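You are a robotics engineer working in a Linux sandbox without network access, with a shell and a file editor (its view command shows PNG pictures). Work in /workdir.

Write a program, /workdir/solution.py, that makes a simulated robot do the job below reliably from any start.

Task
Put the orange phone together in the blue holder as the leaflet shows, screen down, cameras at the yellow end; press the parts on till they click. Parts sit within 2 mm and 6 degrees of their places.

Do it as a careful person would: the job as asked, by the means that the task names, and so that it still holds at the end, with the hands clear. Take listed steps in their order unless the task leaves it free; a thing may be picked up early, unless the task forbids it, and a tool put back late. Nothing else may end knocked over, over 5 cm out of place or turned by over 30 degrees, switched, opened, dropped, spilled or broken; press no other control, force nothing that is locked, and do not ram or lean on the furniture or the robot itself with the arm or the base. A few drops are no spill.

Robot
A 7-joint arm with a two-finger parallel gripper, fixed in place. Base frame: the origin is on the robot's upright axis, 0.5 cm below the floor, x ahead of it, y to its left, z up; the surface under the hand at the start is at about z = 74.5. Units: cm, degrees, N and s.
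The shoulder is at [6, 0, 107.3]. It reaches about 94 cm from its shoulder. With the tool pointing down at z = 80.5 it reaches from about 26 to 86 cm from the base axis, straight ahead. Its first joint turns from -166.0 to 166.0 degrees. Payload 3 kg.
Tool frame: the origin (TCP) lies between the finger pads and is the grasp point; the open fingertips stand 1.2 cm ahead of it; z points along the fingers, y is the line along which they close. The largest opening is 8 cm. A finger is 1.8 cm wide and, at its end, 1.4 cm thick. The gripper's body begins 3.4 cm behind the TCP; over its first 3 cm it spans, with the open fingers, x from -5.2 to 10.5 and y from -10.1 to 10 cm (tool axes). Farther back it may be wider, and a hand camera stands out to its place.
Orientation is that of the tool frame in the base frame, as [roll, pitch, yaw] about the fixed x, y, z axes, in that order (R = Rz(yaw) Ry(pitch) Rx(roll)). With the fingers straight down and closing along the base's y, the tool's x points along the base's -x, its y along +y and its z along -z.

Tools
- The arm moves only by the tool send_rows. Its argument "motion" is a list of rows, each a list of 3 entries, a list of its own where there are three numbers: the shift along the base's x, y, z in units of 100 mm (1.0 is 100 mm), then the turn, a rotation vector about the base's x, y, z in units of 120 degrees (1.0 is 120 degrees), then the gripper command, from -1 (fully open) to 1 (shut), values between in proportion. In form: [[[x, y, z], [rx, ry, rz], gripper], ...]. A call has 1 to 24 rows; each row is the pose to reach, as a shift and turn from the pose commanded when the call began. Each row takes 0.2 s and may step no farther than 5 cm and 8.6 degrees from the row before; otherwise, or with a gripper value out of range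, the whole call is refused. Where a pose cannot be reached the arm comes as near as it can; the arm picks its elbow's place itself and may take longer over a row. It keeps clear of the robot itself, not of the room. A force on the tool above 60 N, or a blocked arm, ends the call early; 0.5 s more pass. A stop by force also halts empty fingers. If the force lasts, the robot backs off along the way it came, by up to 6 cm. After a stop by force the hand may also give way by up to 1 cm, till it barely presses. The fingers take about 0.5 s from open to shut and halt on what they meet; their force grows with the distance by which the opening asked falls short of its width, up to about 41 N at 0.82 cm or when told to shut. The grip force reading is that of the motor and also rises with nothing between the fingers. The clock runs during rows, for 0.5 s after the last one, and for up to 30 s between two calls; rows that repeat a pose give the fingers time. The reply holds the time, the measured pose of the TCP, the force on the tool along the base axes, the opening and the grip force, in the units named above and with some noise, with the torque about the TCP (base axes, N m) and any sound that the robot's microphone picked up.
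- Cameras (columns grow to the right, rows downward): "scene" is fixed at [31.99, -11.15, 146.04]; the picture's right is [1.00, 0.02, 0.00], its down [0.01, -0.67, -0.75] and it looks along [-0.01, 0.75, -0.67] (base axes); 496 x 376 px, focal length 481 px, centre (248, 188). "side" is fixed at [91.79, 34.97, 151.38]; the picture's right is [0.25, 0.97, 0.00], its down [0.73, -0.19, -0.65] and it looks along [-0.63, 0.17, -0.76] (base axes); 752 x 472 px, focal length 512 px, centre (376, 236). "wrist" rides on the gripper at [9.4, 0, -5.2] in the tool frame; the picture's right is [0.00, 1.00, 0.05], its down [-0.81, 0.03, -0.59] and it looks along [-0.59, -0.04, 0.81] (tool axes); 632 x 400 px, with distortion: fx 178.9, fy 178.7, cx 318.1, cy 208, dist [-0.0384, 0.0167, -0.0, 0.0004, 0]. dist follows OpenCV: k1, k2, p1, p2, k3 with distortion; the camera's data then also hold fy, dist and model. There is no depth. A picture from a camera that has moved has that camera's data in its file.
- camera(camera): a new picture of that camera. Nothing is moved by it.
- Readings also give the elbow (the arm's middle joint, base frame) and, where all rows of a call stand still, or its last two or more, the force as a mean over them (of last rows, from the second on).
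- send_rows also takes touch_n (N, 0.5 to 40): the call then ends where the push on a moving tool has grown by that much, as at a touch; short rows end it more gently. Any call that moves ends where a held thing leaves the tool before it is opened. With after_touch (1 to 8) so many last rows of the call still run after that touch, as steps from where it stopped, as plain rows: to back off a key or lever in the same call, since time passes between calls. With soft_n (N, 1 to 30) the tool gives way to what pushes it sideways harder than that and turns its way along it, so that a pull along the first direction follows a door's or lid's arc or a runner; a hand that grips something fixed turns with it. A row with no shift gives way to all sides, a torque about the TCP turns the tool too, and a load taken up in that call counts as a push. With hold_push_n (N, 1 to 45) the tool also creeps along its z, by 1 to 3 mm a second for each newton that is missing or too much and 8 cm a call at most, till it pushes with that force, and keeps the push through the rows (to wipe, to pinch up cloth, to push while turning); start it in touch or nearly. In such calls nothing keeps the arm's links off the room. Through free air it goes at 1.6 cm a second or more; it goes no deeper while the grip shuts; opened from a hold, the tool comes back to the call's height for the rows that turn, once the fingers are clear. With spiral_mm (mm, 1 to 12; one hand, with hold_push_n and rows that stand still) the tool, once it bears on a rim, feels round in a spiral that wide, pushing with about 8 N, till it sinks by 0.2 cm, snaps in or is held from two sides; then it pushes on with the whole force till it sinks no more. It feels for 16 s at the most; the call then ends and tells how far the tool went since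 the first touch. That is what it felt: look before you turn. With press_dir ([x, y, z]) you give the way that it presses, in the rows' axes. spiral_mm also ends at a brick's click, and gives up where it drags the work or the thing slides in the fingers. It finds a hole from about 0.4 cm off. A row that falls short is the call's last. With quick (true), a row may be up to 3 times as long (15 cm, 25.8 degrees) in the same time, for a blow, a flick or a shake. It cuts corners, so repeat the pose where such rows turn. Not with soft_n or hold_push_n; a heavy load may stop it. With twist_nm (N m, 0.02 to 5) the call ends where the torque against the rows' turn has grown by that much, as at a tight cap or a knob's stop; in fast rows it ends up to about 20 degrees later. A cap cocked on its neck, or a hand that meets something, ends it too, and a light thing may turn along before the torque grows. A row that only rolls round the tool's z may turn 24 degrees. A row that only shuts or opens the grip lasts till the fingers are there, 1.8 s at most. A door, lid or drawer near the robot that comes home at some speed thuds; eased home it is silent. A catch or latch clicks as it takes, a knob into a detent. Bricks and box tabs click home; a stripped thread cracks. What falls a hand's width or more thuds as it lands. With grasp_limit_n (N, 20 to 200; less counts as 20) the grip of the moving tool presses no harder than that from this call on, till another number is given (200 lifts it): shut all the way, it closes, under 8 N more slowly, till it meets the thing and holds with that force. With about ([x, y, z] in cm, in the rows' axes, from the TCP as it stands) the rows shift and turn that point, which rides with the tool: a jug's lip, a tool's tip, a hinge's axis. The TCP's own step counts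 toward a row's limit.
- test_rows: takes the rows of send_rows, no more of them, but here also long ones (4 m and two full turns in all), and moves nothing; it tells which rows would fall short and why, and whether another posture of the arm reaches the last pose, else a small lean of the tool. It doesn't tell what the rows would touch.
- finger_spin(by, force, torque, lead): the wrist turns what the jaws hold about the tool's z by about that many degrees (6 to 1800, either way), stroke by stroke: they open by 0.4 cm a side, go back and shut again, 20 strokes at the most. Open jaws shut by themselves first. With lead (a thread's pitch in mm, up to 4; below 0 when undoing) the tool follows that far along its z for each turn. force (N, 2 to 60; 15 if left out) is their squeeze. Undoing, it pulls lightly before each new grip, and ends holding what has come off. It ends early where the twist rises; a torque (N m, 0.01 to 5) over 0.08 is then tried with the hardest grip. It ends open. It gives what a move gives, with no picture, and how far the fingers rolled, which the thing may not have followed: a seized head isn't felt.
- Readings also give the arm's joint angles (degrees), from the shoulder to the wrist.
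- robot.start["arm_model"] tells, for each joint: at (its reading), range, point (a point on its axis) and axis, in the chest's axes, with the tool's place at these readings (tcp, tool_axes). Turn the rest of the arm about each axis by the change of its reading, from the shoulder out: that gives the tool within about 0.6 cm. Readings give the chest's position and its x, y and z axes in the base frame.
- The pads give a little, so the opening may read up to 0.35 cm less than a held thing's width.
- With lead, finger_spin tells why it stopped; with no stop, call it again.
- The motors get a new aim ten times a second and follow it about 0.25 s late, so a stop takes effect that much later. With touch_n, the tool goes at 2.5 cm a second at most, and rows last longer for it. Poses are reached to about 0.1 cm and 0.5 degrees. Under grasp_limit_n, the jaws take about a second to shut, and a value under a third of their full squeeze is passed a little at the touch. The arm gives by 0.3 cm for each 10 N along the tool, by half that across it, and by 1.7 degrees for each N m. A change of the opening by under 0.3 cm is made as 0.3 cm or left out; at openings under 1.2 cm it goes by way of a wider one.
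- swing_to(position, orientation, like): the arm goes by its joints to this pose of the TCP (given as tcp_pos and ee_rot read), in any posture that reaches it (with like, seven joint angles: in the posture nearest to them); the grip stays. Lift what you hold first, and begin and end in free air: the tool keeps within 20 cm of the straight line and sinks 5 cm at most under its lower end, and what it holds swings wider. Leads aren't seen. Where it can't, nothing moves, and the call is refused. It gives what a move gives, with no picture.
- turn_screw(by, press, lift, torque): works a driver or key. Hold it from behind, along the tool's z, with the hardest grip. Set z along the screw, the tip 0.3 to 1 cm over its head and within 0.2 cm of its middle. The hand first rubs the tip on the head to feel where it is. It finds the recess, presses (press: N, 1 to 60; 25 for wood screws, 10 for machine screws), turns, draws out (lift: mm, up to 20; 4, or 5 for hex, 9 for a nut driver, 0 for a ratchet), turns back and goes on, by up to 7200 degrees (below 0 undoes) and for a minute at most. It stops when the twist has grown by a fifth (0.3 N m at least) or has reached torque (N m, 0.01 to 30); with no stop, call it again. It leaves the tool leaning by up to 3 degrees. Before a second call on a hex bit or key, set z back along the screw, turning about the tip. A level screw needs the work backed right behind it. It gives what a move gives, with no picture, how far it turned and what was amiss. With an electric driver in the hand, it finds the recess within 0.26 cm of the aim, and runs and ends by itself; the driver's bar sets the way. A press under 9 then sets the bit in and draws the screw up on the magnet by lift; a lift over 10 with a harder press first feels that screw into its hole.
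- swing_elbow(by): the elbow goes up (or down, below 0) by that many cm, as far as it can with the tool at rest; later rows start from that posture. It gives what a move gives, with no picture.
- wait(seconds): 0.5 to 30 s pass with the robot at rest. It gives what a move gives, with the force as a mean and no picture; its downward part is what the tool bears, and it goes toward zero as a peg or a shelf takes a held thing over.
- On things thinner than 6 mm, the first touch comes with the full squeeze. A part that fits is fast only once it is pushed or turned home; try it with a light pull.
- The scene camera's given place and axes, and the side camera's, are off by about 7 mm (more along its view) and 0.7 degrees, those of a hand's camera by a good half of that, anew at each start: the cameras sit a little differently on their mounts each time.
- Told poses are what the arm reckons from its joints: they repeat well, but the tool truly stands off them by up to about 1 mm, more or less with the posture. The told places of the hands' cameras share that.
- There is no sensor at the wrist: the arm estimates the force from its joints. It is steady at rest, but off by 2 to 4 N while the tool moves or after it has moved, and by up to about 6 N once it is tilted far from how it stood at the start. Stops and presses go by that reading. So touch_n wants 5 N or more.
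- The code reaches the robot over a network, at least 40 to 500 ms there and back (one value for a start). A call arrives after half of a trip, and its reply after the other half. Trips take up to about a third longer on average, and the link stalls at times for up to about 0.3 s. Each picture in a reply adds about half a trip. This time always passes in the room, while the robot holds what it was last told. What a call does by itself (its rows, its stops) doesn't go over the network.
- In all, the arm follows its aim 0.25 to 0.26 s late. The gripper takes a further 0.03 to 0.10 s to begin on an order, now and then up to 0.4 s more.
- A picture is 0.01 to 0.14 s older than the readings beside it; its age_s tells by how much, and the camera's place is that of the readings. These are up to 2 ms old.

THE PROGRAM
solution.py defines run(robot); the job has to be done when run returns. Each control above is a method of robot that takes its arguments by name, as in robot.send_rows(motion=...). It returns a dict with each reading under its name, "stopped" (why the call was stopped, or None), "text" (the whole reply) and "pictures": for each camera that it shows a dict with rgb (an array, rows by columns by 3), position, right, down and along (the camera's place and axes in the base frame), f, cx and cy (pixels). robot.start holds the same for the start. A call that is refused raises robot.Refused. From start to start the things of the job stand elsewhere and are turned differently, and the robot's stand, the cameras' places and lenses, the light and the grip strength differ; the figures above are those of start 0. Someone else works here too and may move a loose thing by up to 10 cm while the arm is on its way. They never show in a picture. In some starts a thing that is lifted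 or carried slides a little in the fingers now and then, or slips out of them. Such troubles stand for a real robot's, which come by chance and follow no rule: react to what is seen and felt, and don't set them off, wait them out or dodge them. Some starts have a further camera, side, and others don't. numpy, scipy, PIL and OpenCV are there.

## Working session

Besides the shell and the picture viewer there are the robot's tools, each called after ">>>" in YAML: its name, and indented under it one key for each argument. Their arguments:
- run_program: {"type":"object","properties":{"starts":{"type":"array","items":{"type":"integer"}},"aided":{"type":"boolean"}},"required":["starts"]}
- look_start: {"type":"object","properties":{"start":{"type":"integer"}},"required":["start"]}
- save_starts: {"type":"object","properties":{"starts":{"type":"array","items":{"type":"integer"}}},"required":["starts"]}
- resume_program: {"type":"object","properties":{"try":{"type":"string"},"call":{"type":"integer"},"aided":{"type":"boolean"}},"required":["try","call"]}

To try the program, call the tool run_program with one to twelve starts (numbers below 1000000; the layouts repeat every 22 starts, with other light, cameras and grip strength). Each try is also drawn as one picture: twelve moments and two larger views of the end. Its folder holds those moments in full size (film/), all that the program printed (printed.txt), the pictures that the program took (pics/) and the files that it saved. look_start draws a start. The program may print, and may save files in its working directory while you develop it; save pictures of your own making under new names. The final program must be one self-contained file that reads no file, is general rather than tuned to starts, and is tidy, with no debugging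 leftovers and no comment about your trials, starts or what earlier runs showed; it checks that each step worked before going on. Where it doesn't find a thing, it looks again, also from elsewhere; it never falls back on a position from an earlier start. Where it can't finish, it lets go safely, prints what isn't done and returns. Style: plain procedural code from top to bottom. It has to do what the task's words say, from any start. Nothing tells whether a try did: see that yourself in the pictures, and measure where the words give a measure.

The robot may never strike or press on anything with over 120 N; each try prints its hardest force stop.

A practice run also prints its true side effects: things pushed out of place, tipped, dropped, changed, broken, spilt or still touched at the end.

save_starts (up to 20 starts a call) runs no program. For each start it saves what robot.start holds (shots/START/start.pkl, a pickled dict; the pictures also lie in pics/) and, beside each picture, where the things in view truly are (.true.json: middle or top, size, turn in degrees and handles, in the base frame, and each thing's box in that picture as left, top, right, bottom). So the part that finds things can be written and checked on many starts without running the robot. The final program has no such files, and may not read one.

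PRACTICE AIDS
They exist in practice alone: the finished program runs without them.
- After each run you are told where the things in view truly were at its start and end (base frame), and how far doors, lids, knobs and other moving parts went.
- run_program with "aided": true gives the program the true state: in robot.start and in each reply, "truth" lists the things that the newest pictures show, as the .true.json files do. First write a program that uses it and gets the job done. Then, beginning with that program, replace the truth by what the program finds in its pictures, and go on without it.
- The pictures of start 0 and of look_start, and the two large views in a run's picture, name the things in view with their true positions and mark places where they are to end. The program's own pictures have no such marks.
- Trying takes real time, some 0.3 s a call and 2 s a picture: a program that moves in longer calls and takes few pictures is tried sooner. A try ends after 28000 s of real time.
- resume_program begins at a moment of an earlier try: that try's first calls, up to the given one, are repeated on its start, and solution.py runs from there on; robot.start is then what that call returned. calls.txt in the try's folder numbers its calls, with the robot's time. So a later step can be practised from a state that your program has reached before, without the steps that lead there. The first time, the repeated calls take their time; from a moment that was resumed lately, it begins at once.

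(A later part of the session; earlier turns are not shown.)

>>> run_program:
  starts: [51,58,46,48,50,54,56,63,64]

```text
start 51: the program ran to its end; ended at 1298 s after 906 calls; force stops 2, the hardest at 60 N; side effects: none; picture: runs/035_start51/film.png
truly, at the start (base frame, cm): screen frame middle [23.5, 60.3, 76.7], turned 138.0 degrees; orange flex strip middle [52.8, 43.4, 76.6], turned -78.0 degrees; green main board middle [56.9, 51.4, 76.4], turned 70.0 degrees; blue charge board middle [46.4, 49.2, 76.5], turned 136.0 degrees; black earpiece middle [60.2, 38.9, 76.4], turned 85.0 degrees; silver memory module middle [61.2, 33.0, 76.4], turned -78.0 degrees; copper heat spreader middle [62.1, 27.0, 76.3], turned 107.0 degrees; large black camera middle [50.7, 24.8, 76.5], turned -75.0 degrees; small gold camera middle [55.4, 31.8, 76.5], turned -78.0 degrees; round vibration motor middle [56.7, 25.8, 76.4], turned -78.0 degrees; white loudspeaker middle [48.2, 36.4, 76.4], turned -78.0 degrees; yellow-edged battery middle [16.1, 70.8, 76.6], turned -31.0 degrees; charging coil middle [11.0, 61.9, 76.5], turned 139.0 degrees; orange back shell middle [3.8, 70.8, 76.7], turned -33.0 degrees; lens cover middle [49.0, 30.3, 76.4], turned 119.0 degrees; round fingerprint reader middle [53.9, 37.7, 76.4], turned -69.0 degrees
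truly, at the end (base frame, cm): screen frame middle [37.1, 60.3, 77.4], turned -41.0 degrees; orange flex strip middle [36.3, 59.4, 77.7], turned -41.0 degrees; green main board middle [40.1, 63.7, 77.5], turned -41.0 degrees; blue charge board middle [33.3, 56.0, 77.6], turned -41.0 degrees; black earpiece middle [42.2, 63.5, 77.9], turned 139.0 degrees; silver memory module middle [40.8, 62.3, 77.8], turned -42.0 degrees; copper heat spreader middle [38.8, 64.0, 77.8], turned 139.0 degrees; large black camera middle [39.5, 65.8, 77.9], turned -42.0 degrees; small gold camera middle [40.8, 64.7, 77.9], turned -41.0 degrees; round vibration motor middle [31.9, 56.8, 77.8], turned -52.0 degrees; white loudspeaker middle [34.4, 54.7, 77.9], turned -41.0 degrees; yellow-edged battery middle [36.3, 59.4, 77.7], turned -41.0 degrees; charging coil middle [36.3, 59.4, 77.9], turned 139.0 degrees; orange back shell middle [37.1, 60.3, 77.8], turned -42.0 degrees; lens cover middle [40.2, 65.3, 78.6], turned 138.0 degrees; round fingerprint reader middle [38.8, 62.2, 78.5], turned -56.0 degrees
battery: it did not click
re-pressed battery -1
back shell: it did not click

start 58: the program ran to its end; ended at 1233 s after 908 calls; force stops 1, the hardest at 60 N; side effects: none; picture: runs/035_start58/film.png
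truly, at the start (base frame, cm): screen frame middle [73.3, 9.9, 75.4], turned -48.0 degrees; orange flex strip middle [38.4, 62.1, 75.3], turned -24.0 degrees; green main board middle [33.8, 68.7, 75.2], turned -56.0 degrees; blue charge board middle [30.6, 60.9, 75.3], turned -26.0 degrees; black earpiece middle [46.4, 64.7, 75.2], turned -12.0 degrees; silver memory module middle [42.1, 54.6, 75.2], turned 81.0 degrees; copper heat spreader middle [56.5, 59.9, 75.1], turned -9.0 degrees; large black camera middle [51.8, 62.4, 75.3], turned 145.0 degrees; small gold camera middle [49.3, 57.3, 75.3], turned -24.0 degrees; white loudspeaker middle [44.1, 60.0, 75.2], turned 74.0 degrees; yellow-edged battery middle [69.9, 19.7, 75.3], turned 129.0 degrees; charging coil middle [63.4, 14.4, 75.2], turned 158.0 degrees; orange back shell middle [59.9, 23.1, 75.4], turned -59.0 degrees; lens cover middle [46.9, 51.9, 75.2], turned -7.0 degrees; round fingerprint reader middle [52.5, 49.7, 75.2], turned -26.0 degrees; module rest middle [43.3, 60.0, 74.2], turned -24.0 degrees
truly, at the end (base frame, cm): screen frame middle [59.8, 41.1, 76.0], turned -55.0 degrees; orange flex strip middle [59.0, 40.5, 76.3], turned -55.0 degrees; green main board middle [63.1, 43.4, 76.1], turned -55.0 degrees; blue charge board middle [55.7, 38.2, 76.2], turned -55.0 degrees; black earpiece middle [65.0, 42.8, 76.4], turned -54.0 degrees; silver memory module middle [63.5, 42.1, 76.4], turned 123.0 degrees; copper heat spreader middle [62.2, 44.0, 76.3], turned -55.0 degrees; large black camera middle [63.1, 45.4, 76.5], turned 125.0 degrees; small gold camera middle [64.0, 44.2, 76.5], turned -55.0 degrees; white loudspeaker middle [56.3, 36.9, 76.4], turned 125.0 degrees; yellow-edged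 battery middle [59.0, 40.5, 76.3], turned -55.0 degrees; charging coil middle [59.0, 40.5, 76.5], turned 125.0 degrees; orange back shell middle [59.8, 41.1, 76.4], turned -55.0 degrees; lens cover middle [63.5, 44.9, 77.0], turned 125.0 degrees; round fingerprint reader middle [61.8, 42.5, 77.0], turned -82.0 degrees; leaflet middle [84.1, 52.2, 86.4], turned -64.0 degrees
fingerprint reader: the fingers met something beside it
fingerprint reader: the fingers met something beside it
fingerprint reader: the fingers met something beside it

start 46: the program ran to its end; ended at 1356 s after 809 calls; force stops 0; side effects: none; picture: runs/035_start46/film.png
truly, at the start (base frame, cm): screen frame middle [67.1, 11.6, 76.4], turned -86.0 degrees; orange flex strip middle [56.3, 44.4, 76.4], turned 80.0 degrees; green main board middle [50.0, 38.5, 76.2], turned 74.0 degrees; blue charge board middle [59.3, 37.5, 76.3], turned -74.0 degrees; black earpiece middle [51.7, 51.1, 76.2], turned 80.0 degrees; silver memory module middle [52.7, 56.9, 76.2], turned 80.0 degrees; copper heat spreader middle [54.3, 62.9, 76.1], turned -104.0 degrees; large black camera middle [57.3, 50.1, 76.3], turned 80.0 degrees; small gold camera middle [58.4, 55.9, 76.3], turned 80.0 degrees; round vibration motor middle [59.5, 61.7, 76.2], turned 80.0 degrees; white loudspeaker middle [63.0, 49.0, 76.3], turned 80.0 degrees; yellow-edged battery middle [67.3, -1.3, 76.3], turned -101.0 degrees; charging coil middle [77.2, 2.1, 76.2], turned 141.0 degrees; orange back shell middle [73.9, -11.1, 76.4], turned -57.0 degrees; lens cover middle [63.6, 54.9, 76.2], turned 69.0 degrees; round fingerprint reader middle [65.0, 60.9, 76.2], turned 64.0 degrees
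truly, at the end (base frame, cm): screen frame middle [70.0, 28.7, 77.1], turned -76.0 degrees; orange flex strip middle [68.8, 28.4, 77.4], turned 104.0 degrees; green main board middle [74.4, 29.8, 77.2], turned -76.0 degrees; blue charge board middle [64.5, 27.3, 77.3], turned -76.0 degrees; black earpiece middle [76.0, 28.4, 77.5], turned 104.0 degrees; silver memory module middle [74.2, 28.2, 77.5], turned 105.0 degrees; copper heat spreader middle [73.6, 30.8, 77.5], turned -79.0 degrees; large black camera middle [75.2, 31.8, 77.6], turned 13.0 degrees; small gold camera middle [75.6, 30.2, 77.6], turned 14.0 degrees; round vibration motor middle [63.8, 28.8, 77.5], turned -16.0 degrees; white loudspeaker middle [64.6, 25.7, 77.6], turned 104.0 degrees; yellow-edged battery middle [68.9, 28.4, 77.4], turned -76.0 degrees; charging coil middle [68.9, 28.4, 77.6], turned 104.0 degrees; orange back shell middle [70.0, 28.7, 77.5], turned -76.0 degrees; lens cover middle [75.4, 31.1, 78.2], turned 104.0 degrees; round fingerprint reader middle [72.6, 29.3, 78.2], turned -34.0 degrees
fingerprint reader: it is not in the fingers

start 48: the program ran to its end; ended at 1176 s after 705 calls; force stops 0; side effects: none; picture: runs/035_start48/film.png
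truly, at the start (base frame, cm): screen frame middle [58.6, -2.4, 75.9], turned 82.0 degrees; orange flex strip middle [59.4, 31.1, 75.9], turned -105.0 degrees; green main board middle [53.7, 26.1, 75.7], turned 91.0 degrees; blue charge board middle [63.2, 24.5, 75.8], turned 82.0 degrees; black earpiece middle [54.8, 37.9, 75.8], turned 80.0 degrees; silver memory module middle [68.7, 47.2, 75.7], turned -97.0 degrees; copper heat spreader middle [57.0, 49.4, 75.7], turned 66.0 degrees; large black camera middle [60.4, 37.1, 75.8], turned 65.0 degrees; small gold camera middle [61.7, 42.4, 75.8], turned 80.0 degrees; round vibration motor middle [62.9, 48.3, 75.8], turned 91.0 degrees; white loudspeaker middle [66.7, 36.0, 75.8], turned 99.0 degrees; yellow-edged battery middle [53.5, -11.4, 75.8], turned 60.0 degrees; charging coil middle [61.9, -12.1, 75.8], turned 87.0 degrees; orange back shell middle [54.5, -20.6, 75.9], turned 81.0 degrees; lens cover middle [67.4, 41.2, 75.8], turned 98.0 degrees; round fingerprint reader middle [55.8, 43.5, 75.7], turned -100.0 degrees
truly, at the end (base frame, cm): screen frame middle [67.0, 11.7, 76.5], turned -91.0 degrees; orange flex strip middle [66.0, 11.8, 76.8], turned -91.0 degrees; green main board middle [71.1, 11.6, 76.7], turned -91.0 degrees; blue charge board middle [62.0, 11.8, 76.8], turned -90.0 degrees; copper heat spreader middle [70.6, 12.7, 76.9], turned 89.0 degrees; white loudspeaker middle [61.7, 10.3, 77.0], turned 89.0 degrees; yellow-edged battery middle [66.0, 11.7, 76.8], turned -91.0 degrees; charging coil middle [66.0, 11.7, 77.0], turned 88.0 degrees; orange back shell middle [67.0, 11.7, 76.9], turned -91.0 degrees; lens cover middle [72.2, 12.6, 77.6], turned 89.0 degrees; round fingerprint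 reader middle [69.4, 11.7, 77.6], turned -140.0 degrees; leaflet middle [94.1, 20.1, 87.0], turned -88.0 degrees; module rest middle [60.7, 36.5, 74.8], turned 79.0 degrees; housing parts rest middle [57.2, -11.7, 75.2], turned 82.0 degrees

start 50: the program ran to its end; ended at 1175 s after 774 calls; force stops 0; side effects: none; picture: runs/035_start50/film.png
truly, at the start (base frame, cm): screen frame middle [30.4, 73.6, 76.5], turned -31.0 degrees; orange flex strip middle [51.1, 50.1, 76.5], turned -33.0 degrees; green main board middle [47.7, 57.6, 76.3], turned -51.0 degrees; blue charge board middle [43.0, 49.6, 76.4], turned -65.0 degrees; black earpiece middle [59.1, 51.5, 76.4], turned -22.0 degrees; silver memory module middle [63.7, 48.5, 76.3], turned -33.0 degrees; copper heat spreader middle [69.1, 45.4, 76.3], turned -41.0 degrees; large black camera middle [62.5, 36.4, 76.4], turned 157.0 degrees; small gold camera middle [60.8, 43.9, 76.4], turned -33.0 degrees; round vibration motor middle [65.4, 40.6, 76.3], turned -52.0 degrees; white loudspeaker middle [52.9, 42.5, 76.4], turned -33.0 degrees; yellow-edged battery middle [21.2, 81.8, 76.4], turned 138.0 degrees; charging coil middle [16.6, 73.3, 76.3], turned -6.0 degrees; orange back shell middle [9.5, 81.5, 76.4], turned -44.0 degrees; lens cover middle [57.4, 39.4, 76.3], turned 145.0 degrees; round fingerprint reader middle [55.8, 47.0, 76.3], turned -51.0 degrees
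truly, at the end (base frame, cm): screen frame middle [43.2, 70.6, 77.1], turned -40.0 degrees; orange flex strip middle [42.4, 69.8, 77.4], turned -40.0 degrees; green main board middle [45.9, 74.0, 77.2], turned -40.0 degrees; blue charge board middle [39.7, 66.5, 77.3], turned -40.0 degrees; copper heat spreader middle [44.7, 74.3, 77.5], turned -39.0 degrees; white loudspeaker middle [40.7, 65.3, 77.6], turned -39.0 degrees; yellow-edged battery middle [42.4, 69.8, 77.4], turned -40.0 degrees; charging coil middle [42.4, 69.8, 77.6], turned -40.0 degrees; orange back shell middle [43.2, 70.6, 77.5], turned -40.0 degrees; lens cover middle [46.0, 75.5, 78.2], turned 139.0 degrees; round fingerprint reader middle [44.8, 72.6, 78.2], turned -43.0 degrees; leaflet middle [50.0, 92.5, 87.8], turned -47.0 degrees; housing parts rest middle [18.8, 77.3, 75.7], turned -24.0 degrees; module rest middle [55.4, 47.3, 75.3], turned -33.0 degrees

start 54: the program ran to its end; ended at 1112 s after 809 calls; force stops 0; side effects: none; picture: runs/035_start54/film.png
truly, at the start (base frame, cm): screen frame middle [41.6, 62.6, 75.5], turned -89.0 degrees; orange flex strip middle [66.4, 33.6, 75.4], turned -29.0 degrees; green main board middle [63.2, 40.8, 75.2], turned -54.0 degrees; blue charge board middle [58.3, 33.1, 75.3], turned 178.0 degrees; black earpiece middle [73.9, 36.3, 75.3], turned -3.0 degrees; silver memory module middle [78.8, 33.5, 75.2], turned -29.0 degrees; copper heat spreader middle [83.8, 31.1, 75.2], turned 140.0 degrees; large black camera middle [71.1, 31.0, 75.3], turned -29.0 degrees; small gold camera middle [75.9, 28.3, 75.3], turned -29.0 degrees; round vibration motor middle [80.6, 26.0, 75.3], turned -31.0 degrees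; white loudspeaker middle [68.3, 25.3, 75.3], turned -16.0 degrees; yellow-edged battery middle [42.0, 73.3, 75.4], turned -101.0 degrees; charging coil middle [33.4, 70.2, 75.3], turned -45.0 degrees; orange back shell middle [34.9, 80.6, 75.5], turned -75.0 degrees; lens cover middle [72.8, 23.3, 75.2], turned 147.0 degrees; round fingerprint reader middle [77.9, 20.4, 75.2], turned 136.0 degrees
truly, at the end (base frame, cm): screen frame middle [53.3, 51.3, 76.1], turned -54.0 degrees; orange flex strip middle [52.4, 50.6, 76.5], turned -54.0 degrees; green main board middle [56.7, 53.8, 76.3], turned -54.0 degrees; blue charge board middle [48.9, 48.1, 76.4], turned -54.0 degrees; silver memory module middle [57.2, 52.4, 76.6], turned -54.0 degrees; copper heat spreader middle [55.7, 54.4, 76.5], turned 126.0 degrees; large black camera middle [56.7, 55.9, 76.7], turned -53.0 degrees; white loudspeaker middle [49.6, 46.7, 76.6], turned -54.0 degrees; yellow-edged battery middle [52.4, 50.6, 76.5], turned -53.0 degrees; charging coil middle [52.4, 50.6, 76.7], turned -54.0 degrees; orange back shell middle [53.3, 51.3, 76.6], turned -54.0 degrees; lens cover middle [57.1, 55.3, 77.3], turned 125.0 degrees; round fingerprint reader middle [55.3, 52.8, 77.3], turned 151.0 degrees; leaflet middle [72.9, 72.1, 87.2], turned -58.0 degrees; housing parts rest middle [37.6, 71.7, 74.7], turned -74.0 degrees; module rest middle [70.7, 31.2, 74.3], turned -29.0 degrees
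re-pressed battery 0
back shell: the hand was stopped on its way

start 56: the program ran to its end; ended at 1233 s after 820 calls; force stops 0; side effects: none; picture: runs/035_start56/film.png
truly, at the start (base frame, cm): screen frame middle [15.9, 76.8, 75.4], turned 157.0 degrees; orange flex strip middle [50.1, 55.4, 75.4], turned -75.0 degrees; green main board middle [53.5, 63.3, 75.2], turned 114.0 degrees; blue charge board middle [43.9, 60.2, 75.3], turned -62.0 degrees; black earpiece middle [57.0, 52.0, 75.3], turned -98.0 degrees; silver memory module middle [58.4, 45.9, 75.2], turned -75.0 degrees; copper heat spreader middle [60.2, 40.1, 75.2], turned -90.0 degrees; large black camera middle [51.5, 50.0, 75.3], turned -75.0 degrees; small gold camera middle [52.7, 44.3, 75.3], turned 104.0 degrees; round vibration motor middle [54.5, 38.9, 75.3], turned -75.0 degrees; white loudspeaker middle [46.2, 48.8, 75.3], turned 95.0 degrees; yellow-edged battery middle [6.3, 84.0, 75.3], turned -177.0 degrees; charging coil middle [5.1, 75.4, 75.2], turned 158.0 degrees; orange back shell middle [-3.7, 79.3, 75.3], turned -178.0 degrees; lens cover middle [47.4, 42.7, 75.2], turned 122.0 degrees; round fingerprint reader middle [49.0, 37.3, 75.2], turned 96.0 degrees
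truly, at the end (base frame, cm): screen frame middle [30.8, 67.4, 76.0], turned -33.0 degrees; orange flex strip middle [30.2, 66.5, 76.3], turned -33.0 degrees; green main board middle [33.1, 70.9, 76.1], turned -34.0 degrees; blue charge board middle [27.9, 63.1, 76.2], turned -33.0 degrees; silver memory module middle [34.0, 69.8, 76.4], turned -33.0 degrees; copper heat spreader middle [31.9, 71.1, 76.4], turned -34.0 degrees; white loudspeaker middle [29.0, 62.0, 76.5], turned 147.0 degrees; yellow-edged battery middle [30.2, 66.5, 76.3], turned -33.0 degrees; charging coil middle [30.2, 66.5, 76.5], turned 147.0 degrees; orange back shell middle [30.8, 67.4, 76.4], turned -33.0 degrees; lens cover middle [32.9, 72.5, 77.1], turned 147.0 degrees; round fingerprint reader middle [32.1, 69.5, 77.1], turned 118.0 degrees; leaflet middle [40.9, 93.5, 87.2], turned -32.0 degrees; housing parts rest middle [5.8, 79.6, 74.6], turned -5.0 degrees; module rest middle [51.4, 50.5, 74.2], turned -75.0 degrees
re-pressed back shell 0

start 63: the program ran to its end; ended at 1251 s after 807 calls; force stops 0; side effects: none; picture: runs/035_start63/film.png
truly, at the start (base frame, cm): screen frame middle [55.0, 51.9, 76.0], turned -18.0 degrees; orange flex strip middle [54.8, 12.2, 76.0], turned -83.0 degrees; green main board middle [57.6, 19.9, 75.8], turned -44.0 degrees; blue charge board middle [49.6, 17.2, 75.9], turned 98.0 degrees; black earpiece middle [62.3, 8.8, 75.9], turned -85.0 degrees; silver memory module middle [64.0, 3.4, 75.8], turned 130.0 degrees; copper heat spreader middle [65.5, -1.1, 75.8], turned 90.0 degrees; large black camera middle [60.4, -3.3, 75.9], turned -49.0 degrees; small gold camera middle [58.5, 1.9, 75.9], turned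 -73.0 degrees; round vibration motor middle [57.0, 6.9, 75.9], turned -96.0 degrees; white loudspeaker middle [51.5, 5.5, 75.9], turned -73.0 degrees; yellow-edged battery middle [51.1, 60.4, 75.9], turned -39.0 degrees; charging coil middle [44.7, 54.0, 75.8], turned -37.0 degrees; orange back shell middle [41.1, 64.0, 75.9], turned 158.0 degrees; lens cover middle [53.0, 0.1, 75.8], turned 115.0 degrees; round fingerprint reader middle [54.8, -5.0, 75.8], turned -72.0 degrees
truly, at the end (base frame, cm): screen frame middle [61.8, 35.3, 76.5], turned -75.0 degrees; orange flex strip middle [60.8, 35.1, 76.8], turned -75.0 degrees; green main board middle [65.6, 36.3, 76.7], turned -75.0 degrees; blue charge board middle [57.0, 34.1, 76.8], turned -75.0 degrees; silver memory module middle [65.5, 35.0, 76.9], turned 105.0 degrees; copper heat spreader middle [64.9, 37.2, 76.9], turned 105.0 degrees; white loudspeaker middle [57.1, 32.6, 77.0], turned -75.0 degrees; yellow-edged battery middle [60.8, 35.1, 76.8], turned -75.0 degrees; charging coil middle [60.8, 35.1, 77.0], turned -75.0 degrees; orange back shell middle [61.8, 35.3, 76.9], turned -75.0 degrees; lens cover middle [66.4, 37.5, 77.6], turned 105.0 degrees; round fingerprint reader middle [64.0, 35.9, 77.5], turned -46.0 degrees; leaflet middle [82.7, 46.3, 88.2], turned -73.0 degrees; housing parts rest middle [47.9, 57.7, 75.2], turned -43.0 degrees; module rest middle [56.7, 7.6, 74.9], turned -73.0 degrees
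screen frame: it is not in the fingers
back shell: it did not click
back shell: it did not click

start 64: the program ran to its end; ended at 1187 s after 768 calls; force stops 0; side effects: none; picture: runs/035_start64/film.png
truly, at the start (base frame, cm): screen frame middle [14.2, 68.2, 76.0], turned 143.0 degrees; orange flex strip middle [38.1, 47.5, 75.8], turned -27.0 degrees; green main board middle [34.0, 55.2, 75.7], turned 5.0 degrees; blue charge board middle [29.8, 46.6, 75.8], turned 165.0 degrees; black earpiece middle [46.2, 49.9, 75.7], turned 158.0 degrees; silver memory module middle [51.8, 47.1, 75.7], turned 172.0 degrees; copper heat spreader middle [57.2, 44.2, 75.6], turned 144.0 degrees; large black camera middle [48.9, 41.7, 75.8], turned -34.0 degrees; small gold camera middle [43.6, 45.1, 75.8], turned 151.0 degrees; round vibration motor middle [54.4, 39.2, 75.7], turned -27.0 degrees; white loudspeaker middle [40.4, 39.2, 75.7], turned 176.0 degrees; yellow-edged battery middle [6.9, 79.2, 75.9], turned -35.0 degrees; charging coil middle [0.5, 70.8, 75.8], turned 154.0 degrees; orange back shell middle [-6.3, 80.1, 76.0], turned -52.0 degrees; lens cover middle [46.7, 36.5, 75.7], turned 173.0 degrees; round fingerprint reader middle [51.7, 33.9, 75.7], turned -32.0 degrees
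truly, at the end (base frame, cm): screen frame middle [26.1, 66.9, 76.7], turned -37.0 degrees; orange flex strip middle [25.4, 66.0, 77.0], turned -36.0 degrees; green main board middle [28.8, 70.6, 76.8], turned -37.0 degrees; blue charge board middle [22.7, 62.3, 77.0], turned -36.0 degrees; silver memory module middle [29.7, 69.2, 77.1], turned 142.0 degrees; copper heat spreader middle [27.6, 70.8, 77.1], turned 141.0 degrees; white loudspeaker middle [23.9, 61.1, 77.2], turned 143.0 degrees; yellow-edged battery middle [25.4, 65.9, 77.0], turned -37.0 degrees; charging coil middle [25.4, 65.9, 77.2], turned 144.0 degrees; orange back shell middle [26.1, 66.9, 77.1], turned -36.0 degrees; lens cover middle [28.7, 72.2, 77.9], turned 144.0 degrees; round fingerprint reader middle [27.7, 69.1, 77.9], turned -13.0 degrees; leaflet middle [43.5, 82.5, 86.7], turned -57.0 degrees; housing parts rest middle [4.0, 75.0, 75.2], turned -35.0 degrees; module rest middle [42.9, 45.0, 74.7], turned -27.0 degrees
```

```bash
cd /workdir && cat devlog.py f.sh; cat sm.py; cat fin.py
```

```text
# ---- development logging ----
import pickle, time
LOG=[];TXT=open('log.txt','w')
def say(*a): print(*a,file=TXT,flush=True)
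def pk(v): return SimpleNamespace(**dict(vars(v),unknown=None,image=cv2.imencode('.png',np.clip(v.image,0,255).astype(np.uint8))[1],clear=np.packbits(v.clear>0)))
def keep(job,tag,views,**k): LOG.append(dict(tag=tag,views=[pk(v) for v in views],scale=job.scale,tool=job.pose,phone=job.phone,mounted=list(job.mounted),truth=D.truth,call=D.calls,**k));return len(LOG)-1
def mm(a): return ' '.join('%.1f'%(10*x) for x in a)
def ps(P): return '(%.2f %.2f %.2f) %.1f'%(*P[:3,3],yaw_of(P))
def tru(name):
    t=[t for n,t in D.truth.items() if all(w in n for w in name.split())]
    return ' T%s %.0f/%.0f z%s'%(t[0]['centre'][:2],t[0]['yaw'],t[0]['tilt'],t[0]['foot_top_z']) if t else ''
D=SimpleNamespace(truth={},views=[],calls=0,tr='',job=None,states={})
def hook(f):
    old=globals()[f.__name__[2:]]
    globals()[f.__name__[2:]]=lambda *a,**k:f(old,*a,**k)
@hook
def h_take_view(old,job):
    v=old(job);D.views.append(v);D.views=D.views[-14:];return v
@hook
def h_send(old,job,steps,**k):
    old(job,steps,**k);t=job.reading['text'];D.job=job;D.gf=getattr(D,'gf',[])[-4:]+[(job.reading['opening'],job.reading['grasp_force'])]
    x=[l[:60] for l in t.split('\n') if l.startswith('heard') or 'reach' in l or (l.startswith('stopped') and 'as much as' not in l)]
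    if x: say('    !',D.calls,x,ps(job.pose))
    D.tr+=' %.0f/%.0f:%.1f'%(job.reading['contact_force'][2],np.dot(job.reading['contact_force'],direction(bearing(job,job.pose[:3,3]))),(job.pose[2,3]-getattr(D,'z',0))*10)
@hook
def h_fit_camera(old,views,name,scale,guess):
    r=old(views,name,scale,guess);say('cal',keep(D.job,'c '+name,views,name=name,pose=r[2]),name,'%.2f s=%.4f'%r[:2],ps(r[2]),r[3][:3,3].round(2),turn_between(np.eye(4),r[3]).round(2),'f',views[0].focal[0]);return r
@hook
def h_explanations(old,job,views,name,ways,centre,tilted):
    r=old(job,views,name,ways,centre,tilted);D.iv=views,centre
    D.ex+=''.join(' %s%s%.2f/%.2f'%('UDxy'[WAYS_UP.index(w)],'~'*tilted,m,c) for w,(m,c,_) in zip(ways,r));return r
@hook
def h_inspect(old,job,name,guess):
    D.ex='';D.iv=[],None;r=old(job,name,guess);m,t=miss_of(job,name,r[1])
    say('  loc',keep(job,'l '+name,D.iv[0],name=name,pose=r[1],args=(job.scale,D.iv[1])),D.ex,ps(r[1]),'tilt %.0f'%np.degrees(np.arccos(np.clip(r[1][2,2],-1,1))),('miss '+mm(m)+' %.1f'%t) if np.linalg.norm(m)<3 else '',tru(name));return r
@hook
def h_measure_phone(old,job,name):
    P=job.phone
    try: return old(job,name)
    finally: d=relative(P,job.phone);say('  phone',keep(job,'p '+name,D.views[-2:],name=name,pose=seat_of(job,name)),mm(d[:2,3]),'%.2f'%yaw_of(d),'share %.2f'%D.share)
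@hook
def h_fit(old,*a):
    r=old(*a);D.share=r[0];return r
@hook
def h_sightings(old,job,spot,*a):
    r=old(job,spot,*a)
    if r: i=keep(job,'s '+r[0][1],D.views[-1:],name=r[0][1],pose=max(r,key=first)[2],spot=spot,holder=job.holder)
    if 0<len(r)<6: say('  sight',i,*['%.2f (%.1f %.1f)'%(c,*P[:2,3]) for c,_,P in r])
    return r
@hook
def h_survey(old,job):
    old(job);say('survey',{n:ps(p) for n,p in job.places.items()});say('leaflet',ps(relative(job.holder,job.leaflet)))
@hook
def h_take(old,job,plan):
    D.plan=plan;D.before=None
    try: D.plan=old(job,plan);D.before=take_view(job);return D.plan
    finally: say('  take',D.calls,'off',mm((job.pose-plan.pick)[:3,3]),'open %.2f/%.2f'%(job.reading['opening'],plan.width),'lean %.0f wrist %.0f'%(tilt_of(plan.pick),wrist_turn(job,plan.pick)));D.tp=job.pose
@hook
def h_put_in(old,job,name,plan):
    before,after=D.before,take_view(job)
    a=fit([before],DRAWINGS[name],job.scale,D.tp@plan.held,(.02,.2,.02,2,.5,2));b=fit([after],DRAWINGS[name],job.scale,job.pose@plan.held,(.02,.2,.02,2,.5,2))
    o=''
    for (q,P),T in ((a,D.tp),(b,job.pose)): d=relative(T@plan.held,P);o+=' | %.2f y%.1f r%.1f'%(q,10*d[1,3],turn_between(np.eye(4),d)[0])
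    say('  hand',keep(job,'h '+name,[before,after],name=name,pose=job.pose@plan.held,poses=[D.tp@plan.held,job.pose@plan.held],held=plan.held),o,ps(job.pose@plan.held),tru(name))
    return old(job,name,plan)
@hook
def h_let_go(old,job):
    say('  letgo',D.calls,mm(job.phone[:3,:3].T@(job.pose-D.plan.put)[:3,3]),job.reading['contact_force']);D.gf=[];old(job);say('   gf',D.gf)
@hook
def h_touch(old,job,*a):
    r=old(job,*a);say('  touch',D.calls,mm([r]),'lean %.0f'%tilt_of(job.pose));return r
@hook
def h_nudge(old,job,*a):
    D.tr='';old(job,*a);say('  nudge',D.calls,D.tr)
_print=print
def print(*a,**k):
    _print(*a,**k)
    if not k: _print('  **',D.calls,*a,file=TXT,flush=True)
@hook
def h_wiggle(old,job,*a):
    z=job.pose[2,3];old(job,*a);say('  wiggle',a,mm([job.pose[2,3]-z]))
@hook
def h_fingertip_pose(old,*a):
    r=old(*a);D.z=r[2,3];D.fp=r;return r
@hook
def h_push(old,job,*a):
    D.tr='';z=job.pose[2,3];r=old(job,*a);say('  push',D.calls,D.tr,'| xy',mm(job.holder[:2,:2].T@(job.lowest-D.fp)[:2,3]));return r
@hook
def h_find(old,job,name):
    D.states[D.calls]=(D.calls,pickle.dumps({k:v for k,v in vars(job).items() if k not in('robot','reading')}));return old(job,name)
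@hook
def h_mount(old,job,name):
    say('==',name,'call',D.calls,'t',job.reading['t']);D.states[name]=(D.calls,pickle.dumps({k:v for k,v in vars(job).items() if k not in('robot','reading')}))
    return old(job,name)
class Counting:
    def __init__(s,r): s.r=r;s.start=r.start;s.Refused=r.Refused
    def __getattr__(s,n):
        def f(**k):
            D.calls+=1;r=getattr(s.r,n)(**k)
            if n=='camera': D.truth={t['name']:t for t in r.get('truth') or []}
            return r
        return f
@hook
def h_run(old,robot):
    try: (resume if 'resume' in globals() else old)(Counting(robot))
    finally: pickle.dump(LOG,open('log.pkl','wb'));pickle.dump(D.states,open('states.pkl','wb'));say('cpu',time.process_time())
@hook
def h_find(old,job,name):
    try: return old(job,name)
    except Trouble as t:
        if 'not found' in str(t): say('  LOST',name,tru(name));raise job.robot.Refused('lost')
        raise
@hook
def h_straighten(old,job,name):
    D.st=1
    try: old(job,name)
    finally: D.st=0
@hook
def h_locate(old,views,name,*a):
    r=old(views,name,*a)
    if getattr(D,'st',0):
        m,t=miss_of(D.job,name,r[2]);T=[t for n,t in D.truth.items() if all(w in n for w in name.split())];f=D.truth.get('screen frame')
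        say('  seat %s: %.2f/%.2f'%(name,*r[:2]),mm(m),'%.1f'%t,*(['T',mm((np.subtract(T[0]['centre'],f['centre'])@D.job.phone[:3,:3]-D.job.scale*np.array(PARTS[name].seat))[:2]),wrap(T[0]['yaw']-f['yaw'],PARTS[name].period),T[0]['tilt']] if T and f else []))
    return r
@hook
def h_close_catches(old,job):
    c=D.calls;old(job)
    if D.calls>c: print('re-pressed',job.mounted[-1],job.catches-sum(PARTS[n].catch for n in job.mounted))
sec(){ awk "/^== $2/{p=1} /^== /&&!/^== $2/{p=0} p" runs/${1/:/_start}/log.txt | cut -c1-170 | head -${3:-40}; }
import sys,glob,re
for d in sorted(glob.glob('runs/%s_*'%sys.argv[1]),key=lambda d:int(d.split('start')[1])):
    t=open(d+'/log.txt').read();p=open(d+'/printed.txt').read().strip().replace('; trying again','').split('\n')
    o=[]
    for l in p:
        if o and o[-1][0]==l: o[-1][1]+=1
        else: o.append([l,1])
    print(d[9:],'L%d'%(int(d.split('start')[1])%22),len(re.findall('^==',t,re.M)),re.findall(r's=([\d.]+)',t),' | '.join(l[:110]+(' x%d'%n if n>1 else '') for l,n in o)[:700])
# true misses of the mounted parts (last truth that shows each)
from sl import *
A={n:[] for n in PARTS}
for d in sorted(sum([glob.glob('runs/%s_*'%a) for a in sys.argv[1:]],[])):
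    try: L=pickle.load(open(d+'/log.pkl','rb'))
    except Exception: continue
    for n in list(PARTS)[1:]:
        l=[l for l in L if n in l['mounted'] and TN[n] in l['truth'] and 'screen frame' in l['truth']]
        if not l: continue
        l=l[-1];t=l['truth'][TN[n]];f=l['truth']['screen frame']
        m=(np.subtract(t['centre'],f['centre'])@l['phone'][:3,:3]-l['scale']*np.array(PARTS[n].seat))[:2]*10
        z=10*(t['foot_top_z'][0]-f['foot_top_z'][0]-l['scale']*PARTS[n].seat[2])
        e=[*m,z,wrap(t['yaw']-f['yaw'],PARTS[n].period),t['tilt']];A[n].append(e)
        if np.hypot(*m)>1.6 or abs(e[3])>3 or e[4]>2 or z>1.2: print(d[5:],n,np.round(e,1))
for n,a in A.items():
    if a: print(n.ljust(18),len(a),np.mean(a,0).round(1),np.std(a,0).round(1))
```

```bash
cd /workdir && . ./f.sh; sec 035:51 battery 70; sec 035:51 charging 20; sec 035:51 back 30
```

```text
== battery call 504 t 774.1
  phone 65 0.2 0.0 0.06 share 0.60
  loc 66  U1.51/0.76 D0.50/0.49 (16.11 70.94 76.22) -31.3 tilt 0  
  take 517 off -0.4 0.1 -0.1 open 5.43/5.51 lean 0 wrist -23
  hand 67  | 0.93 y-0.6 r-1.5 | 0.66 y1.0 r0.1 (36.29 59.45 79.00) -41.5 
  letgo 523 0.1 0.0 -0.8 [0.0, 1.9, 1.1]
   gf [(6.64, 0.1), (6.64, 0.0)]
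  phone 68 0.2 -0.1 0.16 share 0.49
  seat battery: 1.55/0.80 0.0 0.6 -0.5 0.3
  touch 532 0.3 lean 0
  push 540  8/1:0.2 16/3:0.1 24/2:0.1 33/1:0.0 42/0:0.0 45/1:0.0 49/-0:0.0 1/3:0.3 | xy 0.2 0.2
  ** 541 battery: it did not click
  phone 69 -0.1 -0.0 -0.07 share 0.47
  loc 70  U1.62/0.86 D0.53/0.52 (36.39 59.47 77.43) -40.9 tilt 0 miss -0.3 1.2 -0.9 0.4 
  nudge 553  -1/2:16.0 1/3:5.2 2/3:0.1 -2/2:14.5
  phone 71 0.2 -0.2 -0.02 share 0.48
  seat battery: 1.56/0.81 0.2 0.3 -0.6 0.3
  touch 560 0.4 lean 0
    ! 564 ['heard: snap, pop'] (36.36 59.34 79.28) -131.5
    ! 565 ['heard: pop'] (36.32 59.34 79.33) -131.5
  push 565  9/2:0.3 16/3:0.2 25/2:0.1 34/1:-0.4 1/3:0.1 | xy 0.2 0.2
  touch 568 0.4 lean 0
    ! 572 ['heard: snap'] (36.37 59.31 79.29) -131.5
    ! 573 ['heard: pop'] (36.36 59.32 79.33) -131.5
  push 573  9/2:0.3 17/2:0.2 26/1:0.1 34/0:-0.3 1/2:0.1 | xy 0.5 0.0
  touch 576 0.3 lean 0
    ! 581 ['heard: snap'] (36.30 59.35 79.30) -131.4
    ! 582 ['heard: pop'] (36.29 59.36 79.35) -131.4
  push 582  8/1:0.2 17/2:0.1 25/1:0.1 33/1:0.0 42/-0:-0.2 0/1:0.3 | xy -0.3 -0.1
  touch 585 0.3 lean 0
    ! 590 ['heard: snap'] (36.36 59.32 79.29) -131.3
    ! 591 ['heard: pop'] (36.34 59.35 79.36) -131.3
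  push 591  9/1:0.2 17/1:0.1 25/1:0.0 34/-0:-0.1 40/-2:-0.3 2/1:0.4 | xy 0.4 0.0
  touch 594 0.2 lean 0
    ! 599 ['heard: snap'] (36.35 59.32 79.30) -130.9
    ! 600 ['heard: pop'] (36.33 59.31 79.35) -130.9
  push 600  8/3:0.1 16/2:0.0 25/3:-0.1 33/2:-0.2 42/-0:-0.2 2/3:0.3 | xy 0.3 -0.0
  touch 604 -0.4 lean 0
  push 612  8/3:-0.8 17/2:-1.0 26/2:-1.2 34/1:-1.4 43/1:-1.5 46/2:-1.7 51/-1:-1.2 2/3:-0.4 | xy -0.4 0.0
  touch 616 -0.2 lean 0
  push 624  9/-1:-0.5 18/2:-0.9 27/0:-1.0 34/0:-1.2 44/-3:-0.8 47/-2:-0.8 50/0:-0.8 1/2:-0.3 | xy 0.4 -0.5
  touch 628 -0.4 lean 0
    ! 632 ['heard: snap'] (41.10 64.44 79.39) -131.4
  push 633  11/-0:-0.7 18/0:-0.9 21/3:-1.1 30/-1:-1.2 2/2:-0.4 | xy -0.5 -0.4
  touch 637 -0.5 lean 0
  push 646  7/1:-0.7 16/2:-1.0 22/2:-1.0 28/1:-1.1 36/-0:-1.3 42/-0:-1.3 45/1:-1.4 48/-1:-1.4 1/2:-0.2 | xy 0.3 -0.1
  touch 650 -0.4 lean 0
  push 659  8/1:-0.6 15/2:-0.8 23/1:-0.9 31/0:-1.1 37/-1:-1.1 43/1:-1.2 46/2:-1.2 49/-0:-1.3 1/1:-0.3 | xy -0.1 -0.1
  touch 663 -0.5 lean 0
  push 672  10/0:-0.9 17/2:-1.0 25/2:-1.0 34/-0:-1.2 43/-1:-0.8 48/-0:-0.8 46/0:-0.8 50/-2:-0.9 0/2:-0.5 | xy 0.6 -0.6
  touch 676 -0.4 lean 0
  push 685  6/5:-0.6 14/3:-0.9 23/2:-1.0 30/1:-1.2 36/2:-1.2 43/1:-1.3 46/2:-1.4 49/0:-1.4 2/3:-0.5 | xy -0.2 0.2
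  touch 690 4.0 lean 0
  push 698  8/1:3.7 14/0:3.3 20/2:3.0 30/-1:3.1 37/-1:3.0 44/-2:2.9 50/-3:2.8 1/2:3.7 | xy 0.0 -0.4
  touch 703 4.4 lean 0
  push 711  10/-1:4.0 19/1:3.4 26/1:3.2 36/-1:3.1 43/-0:3.0 46/0:3.0 50/-0:3.4 0/3:4.1 | xy 0.1 -0.6
  ** 712 re-pressed battery -1
== charging coil call 712 t 1043.8
  phone 72 -0.7 0.7 -0.01 share 0.57
  loc 73  U1.63/0.91 D0.59/0.56 (11.00 61.97 76.28) -41.4 tilt 0  
  take 725 off -0.3 0.8 -0.0 open 5.81/5.94 lean 0 wrist -37
  hand 74  | 0.61 y0.4 r2.4 | 0.61 y0.7 r2.5 (36.32 59.43 78.95) -41.3 
    ! 731 ['heard: snap'] (36.34 59.48 79.03) -131.3
  letgo 731 -0.1 0.0 0.1 [0.1, 2.4, -0.1]
   gf [(7.1, 0.1), (7.1, 0.0)]
  touch 735 0.3 lean 0
    ! 738 ['heard: snap'] (36.31 59.41 79.34) -131.3
  push 739  9/1:0.0 17/2:-0.2 22/2:-1.2 0/2:0.0 | xy 0.1 -0.3
== back shell call 740 t 1083.5
  phone 75 -0.2 -0.1 0.07 share 0.51
  loc 76  U1.23/0.77 D0.55/0.56 (3.85 70.86 75.99) -32.6 tilt 0  
  take 757 off -0.5 -0.2 -0.5 open 6.32/6.41 lean 0 wrist -35
  hand 77  | 0.97 y-0.7 r-0.3 | 0.97 y-1.0 r-0.5 (37.07 60.37 79.10) -41.2 
  letgo 767 0.3 0.4 -0.6 [0.3, 1.8, 2.0]
   gf [(7.61, 0.0), (7.61, 0.0)]
  phone 78 0.0 0.0 -0.00 share 0.10
  seat back shell: 1.14/0.72 0.3 -2.6 0.2 -0.7
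  nudge 781  0/2:11.2 1/3:4.8 1/1:5.3 -1/1:5.2 -1/2:5.1 -1/2:5.2 5/-0:0.4 -1/2:9.6
  phone 79 0.0 0.0 -0.00 share 0.10
  seat back shell: 1.09/0.76 0.2 1.9 -0.5 -1.2
  nudge 791  -2/1:11.2 -0/2:5.2 0/2:5.1 -1/2:5.2 4/3:0.3 -3/2:10.3
  touch 793 0.5 lean 0
  push 802  10/3:0.4 18/1:0.3 26/2:0.2 34/2:0.1 42/1:-0.0 44/3:-0.0 48/2:-0.0 52/-0:-0.0 2/2:0.5 | xy 0.1 0.6
  ** 803 back shell: it did not click
  phone 80 0.0 0.0 -0.00 share 0.11
  loc 81  U1.14/0.76 D0.53/0.54 (37.16 60.43 77.27) -40.7 tilt 0 miss -0.1 1.4 -0.3 0.5 
  nudge 815  -1/0:12.1 1/2:4.9 4/4:0.5 -3/1:10.0
  phone 82 0.0 0.0 -0.00 share 0.11
  seat back shell: 1.13/0.75 0.0 0.6 -0.3 -0.9
  touch 822 0.5 lean 0
    ! 828 ['heard: snap', 'stopped in row 2: the force on the tool passed its limit at '] (37.16 60.42 79.66) -131.0
  push 828  8/2:0.3 17/0:-0.0 25/2:-0.1 32/1:-0.2 40/2:-0.5 5/0:-0.7 | xy -0.0 1.3
```

```bash
cd /workdir && . ./f.sh; sec 035:63 back 40; sec 035:54 back 40; sec 035:56 back 30
```

```text
== back shell call 586 t 934.3
  phone 74 0.2 -0.5 -0.05 share 0.52
  loc 75  U1.21/0.77 D0.60/0.59 (41.08 63.95 75.34) 158.1 tilt 0  
  take 600 off 0.3 -0.1 0.0 open 5.47/5.56 lean 0 wrist 187
  hand 76  | 0.94 y0.1 r0.3 | 0.95 y0.4 r0.4 (61.78 35.20 78.16) -75.4 
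  letgo 611 -0.0 0.5 -0.0 [-2.2, 0.7, 2.7]
   gf [(6.68, 0.0), (6.68, 0.2)]
  phone 77 -0.0 0.0 -0.00 share 0.09
  seat back shell: 0.99/0.72 0.2 2.7 -0.7 -1.0
  nudge 625  1/-1:13.6 -1/0:5.0 -1/-1:5.5 0/-1:4.4 -1/-1:5.2 -0/-1:4.2 2/1:0.7 -0/-1:12.6
  phone 78 -0.0 0.0 -0.00 share 0.08
  seat back shell: 1.08/0.75 -0.1 -1.3 0.3 1.5
  touch 632 0.9 lean 0
  push 640  9/-2:0.6 18/-2:0.5 25/-1:0.5 34/-3:0.4 40/-1:0.4 45/-1:0.3 48/0:0.3 2/-1:0.8 | xy -0.2 0.0
  ** 641 back shell: it did not click
  phone 79 -0.0 0.0 -0.00 share 0.08
  loc 80  U1.07/0.75 D0.58/0.57 (61.65 35.26 76.48) -73.8 tilt 0 miss -0.4 -1.5 0.2 1.3 
  nudge 655  0/-1:13.4 -1/-1:4.7 -1/-1:5.1 -1/-1:5.0 2/-1:0.8 -0/-1:12.5
  phone 81 -0.0 0.0 -0.00 share 0.10
  seat back shell: 0.85/0.73 -0.0 -1.9 -0.7 0.4
  nudge 667  1/0:13.7 1/-1:4.6 -0/-1:5.7 -0/0:4.6 -0/-1:4.5 1/0:5.5 2/-3:0.8 -1/-0:11.7
  phone 82 -0.0 0.0 -0.00 share 0.08
  seat back shell: 1.00/0.74 -0.7 -1.6 0.9 0.4
  nudge 675  0/1:14.0 -1/-1:4.8 3/-3:0.6 0/-1:12.4
  touch 677 0.8 lean 0
  push 686  7/-1:0.5 16/-2:0.4 24/-1:0.4 33/-3:0.3 40/-1:0.3 44/-0:0.3 48/-2:0.3 51/-1:0.3 1/-1:0.8 | xy 0.9 -0.2
  ** 687 back shell: it did not click
  phone 83 -0.0 0.0 -0.00 share 0.09
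  loc 84  U1.00/0.72 D0.56/0.55 U~1.01/0.72 D~0.56/0.56 (61.66 35.22 76.52) -76.1 tilt 0 miss -0.0 -1.5 0.5 -1.0 
  take 704 off 0.4 0.4 -0.0 open 5.47/5.56 lean 0 wrist -19
  hand 85  | 0.71 y-0.1 r0.9 | 0.92 y2.0 r1.0 (61.77 35.19 78.12) -74.9 
  letgo 713 -0.1 -0.7 0.6 [-7.7, -1.4, 0.5]
   gf [(6.66, 0.0), (6.66, 0.0)]
  phone 86 -0.0 0.0 -0.00 share 0.10
  seat back shell: 1.01/0.73 -0.1 -1.5 0.7 0.0
  touch 722 0.6 lean 0
    ! 727 ['heard: snap'] (61.76 35.23 78.64) -165.3
  push 728  8/1:0.4 16/-0:0.1 23/-1:0.3 31/-1:0.1 38/-2:-0.9 -1/-0:0.4 | xy 0.2 -0.5
== back shell call 677 t 936.1
  phone 79 0.1 -0.0 0.09 share 0.46
  loc 80  U1.16/0.77 D0.55/0.55 (34.92 80.55 74.85) -74.8 tilt 0  
  take 692 off 0.1 -0.4 0.3 open 5.96/6.04 lean 30 wrist -57
    ! 695 ['out of reach, approached as far as the arm can: row 8 (row 8'] (38.80 32.95 78.32) -140.6
    ! 696 ['out of reach, approached as far as the arm can: row 8 (row 8'] (38.88 33.06 77.35) -140.7
  letgo 696 -27.3 22.5 20.8 [1.9, 1.0, 2.0]
   gf [(7.27, 0.0), (7.27, 0.0)]
  ** 698 back shell: the hand was stopped on its way
  phone 81 0.0 -0.3 -0.03 share 0.48
  loc 82  U0.81/0.68 D0.60/0.60 U~0.81/0.68 D~0.60/0.60 (42.11 35.74 73.49) -51.5 tilt 0  
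  take 712 off -0.0 -0.3 -0.4 open 5.94/6.04 lean 0 wrist -6
  hand 83  | 0.95 y-0.3 r0.2 | 0.97 y-0.6 r-0.1 (53.25 51.25 77.73) -53.9 
  letgo 720 -0.1 0.3 0.1 [-0.7, 0.6, 4.4]
   gf [(7.25, 0.1), (7.25, 0.0)]
  phone 84 0.0 0.0 0.00 share 0.12
  seat back shell: 1.09/0.72 -0.1 -0.1 0.0 0.1
  touch 729 0.9 lean 0
    ! 734 ['heard: snap'] (53.26 51.24 78.29) -143.9
  push 735  11/-1:0.7 19/-0:0.6 26/1:0.4 33/-0:0.2 40/-0:-1.0 2/-0:0.3 | xy 0.1 -0.3
== back shell call 655 t 994.8
  phone 79 0.3 -0.9 0.03 share 0.51
  loc 80  U1.48/0.76 D0.61/0.61 (-3.44 79.31 74.71) -177.7 tilt 0  
  take 671 off -0.0 0.3 0.2 open 5.81/5.90 lean 3 wrist 176
  letgo 676 0.6 0.4 -0.4 [0.6, 1.9, 1.5]
   gf [(6.99, 0.1), (6.99, 0.1)]
  phone 81 -0.1 -0.1 0.01 share 0.52
  loc 82  U0.81/0.68 D0.61/0.61 U~0.81/0.69 D~0.61/0.60 (24.89 47.20 73.41) -33.0 tilt 0  
  take 691 off 0.4 0.2 0.3 open 5.81/5.90 lean 0 wrist -11
  hand 83  | 1.00 y-0.0 r0.3 | 0.98 y-0.3 r0.2 (30.86 67.43 77.63) -33.4 
  letgo 701 0.2 1.0 0.1 [-0.3, 0.2, 3.0]
   gf [(6.99, 0.0), (6.99, 0.1)]
  phone 84 0.0 -0.0 -0.00 share 0.14
  seat back shell: 1.01/0.73 0.3 -1.8 0.8 -0.3
  nudge 715  2/2:12.6 1/2:4.8 1/2:5.5 1/1:5.3 1/1:4.3 0/1:5.6 4/-2:0.8 1/1:11.3
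  phone 85 0.0 -0.0 -0.00 share 0.17
  seat back shell: 1.03/0.78 0.0 1.0 0.2 -0.5
  touch 722 0.9 lean 0
    ! 725 ['heard: snap'] (30.80 67.37 78.23) -123.5
  push 726  9/1:0.6 16/3:0.5 24/-1:-0.0 2/1:0.4 | xy -0.2 -0.4
    ! 727 ['heard: pop'] (30.78 67.41 79.55) -123.4
  touch 729 0.8 lean 0
    ! 732 ['heard: snap'] (30.89 67.35 78.18) -123.5
    ! 733 ['heard: pop'] (30.89 67.33 78.29) -123.5
  push 733  9/1:0.6 16/0:0.3 21/4:-0.5 1/2:0.6 | xy 0.7 -0.1
    ! 734 ['heard: snap'] (30.88 67.34 79.49) -123.4
  ** 734 re-pressed back shell 0
```

```bash
cd /workdir && . ./f.sh; sec 035:58 finger 60
```

```text
== fingerprint reader call 694 t 939.4
  phone 88 -0.2 -0.5 -0.01 share 0.51
  loc 89  U0.27/0.25 D0.39/0.30 x0.41/0.32 y0.41/0.32 U~0.67/0.60 D~0.42/0.33 (51.20 63.03 73.48) 19.4 tilt 63  
  loc 90  U0.49/0.37 D0.40/0.31 x0.58/0.48 y0.58/0.48 U~0.78/0.61 D~0.10/0.01 (51.32 62.94 73.48) 11.8 tilt 55  
  take 719 off -0.0 0.0 32.7 open 1.69/1.33 lean 33 wrist 104
  letgo 719 -229.4 188.4 16.0 [-0.2, -0.6, -0.6]
   gf [(2.31, 0.0), (2.31, 0.1)]
  ** 721 fingerprint reader: the fingers met something beside it
  phone 91 0.1 -0.1 0.07 share 0.46
  loc 92  U0.46/0.38 D0.40/0.31 x0.45/0.11 y0.45/0.11 U~0.89/0.64 D~0.43/0.33 (51.54 63.03 73.48) 11.2 tilt 54  
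  take 747 off -0.1 -0.1 24.8 open 1.32/0.98 lean 26 wrist 153
  letgo 747 -203.4 193.4 19.1 [-0.2, 0.8, -0.7]
   gf [(1.94, 0.0), (1.94, 0.1)]
  ** 749 fingerprint reader: the fingers met something beside it
  phone 93 0.0 0.2 -0.05 share 0.53
  loc 94  U0.39/0.35 D0.07/-0.02 x0.54/0.44 y0.54/0.44 U~0.78/0.59 D~0.17/0.08 (51.11 62.83 73.54) 13.5 tilt 55  
  loc 95  U0.47/0.39 D0.36/0.27 x0.51/0.42 y0.51/0.42 U~0.77/0.60 D~0.11/0.02 (51.28 62.89 73.48) 9.4 tilt 49  
  sight 96 0.57 (54.3 55.2) 0.43 (60.5 60.8) 0.46 (47.4 53.3) 0.46 (47.3 53.0)
  loc 97  U0.67/0.43 D0.29/0.20 x0.42/0.32 y0.42/0.32 U~0.92/0.64 D~0.34/0.25 (54.38 54.92 73.79) 14.5 tilt 51  
  take 785 off -0.5 0.2 15.8 open 1.72/1.33 lean 17 wrist 151
  letgo 785 -150.1 171.1 5.7 [0.6, 0.9, -1.6]
   gf [(2.31, 0.1), (2.31, 0.0)]
  ** 787 fingerprint reader: the fingers met something beside it
  phone 98 -0.1 0.1 0.10 share 0.45
  loc 99  U0.40/0.35 D0.27/0.18 x0.48/0.39 y0.48/0.39 U~0.76/0.57 D~0.27/0.18 (54.81 55.34 73.48) 13.8 tilt 54  
  loc 100  U0.50/0.37 D0.25/0.16 x0.47/0.37 y0.47/0.37 U~0.81/0.58 D~0.27/0.18 (54.76 55.34 73.48) 14.4 tilt 57  
  sight 101 0.88 (52.8 49.7) 0.41 (54.4 46.5) 0.54 (56.1 59.2) 0.54 (55.9 58.9)
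  loc 102  U1.48/0.93 D0.56/0.47 x0.46/0.36 y0.46/0.36 (52.51 49.74 75.03) -5.5 tilt 0  
  take 817 off 0.1 -0.5 0.3 open 1.12/1.33 lean 0 wrist 67
  letgo 821 0.6 0.5 0.4 [-0.9, 1.0, -1.5]
   gf [(1.76, 0.1), (1.76, 0.0)]
  phone 103 0.2 0.2 0.04 share 0.53
  loc 104  U1.42/0.92 D0.83/0.74 x0.35/0.26 y0.35/0.26 (48.53 33.09 73.48) -4.3 tilt 0  
  take 836 off -0.1 0.3 -0.3 open 1.17/1.33 lean 0 wrist 3
  hand 105  | 0.80 y1.0 r-1.9 | 0.90 y0.9 r-1.5 (61.84 42.52 77.70) -54.6 
  letgo 847 0.1 -0.1 -0.2 [0.0, 1.4, 2.3]
   gf [(1.76, 0.0), (1.76, 0.0)]
  phone 106 0.2 -0.3 -0.28 share 0.53
  seat fingerprint reader: 1.43/0.93 -0.3 0.1 1.1 -0.2
    ! 856 ['heard: snap'] (61.87 42.51 78.45) -145.2
  touch 856 -0.2 lean 0
  push 865  6/1:-0.4 14/-0:-0.5 22/-2:-0.6 30/0:-0.7 39/-2:-0.7 44/-2:-0.8 46/-0:-0.8 49/1:-0.8 0/-1:-0.2 | xy -0.5 -0.1
```

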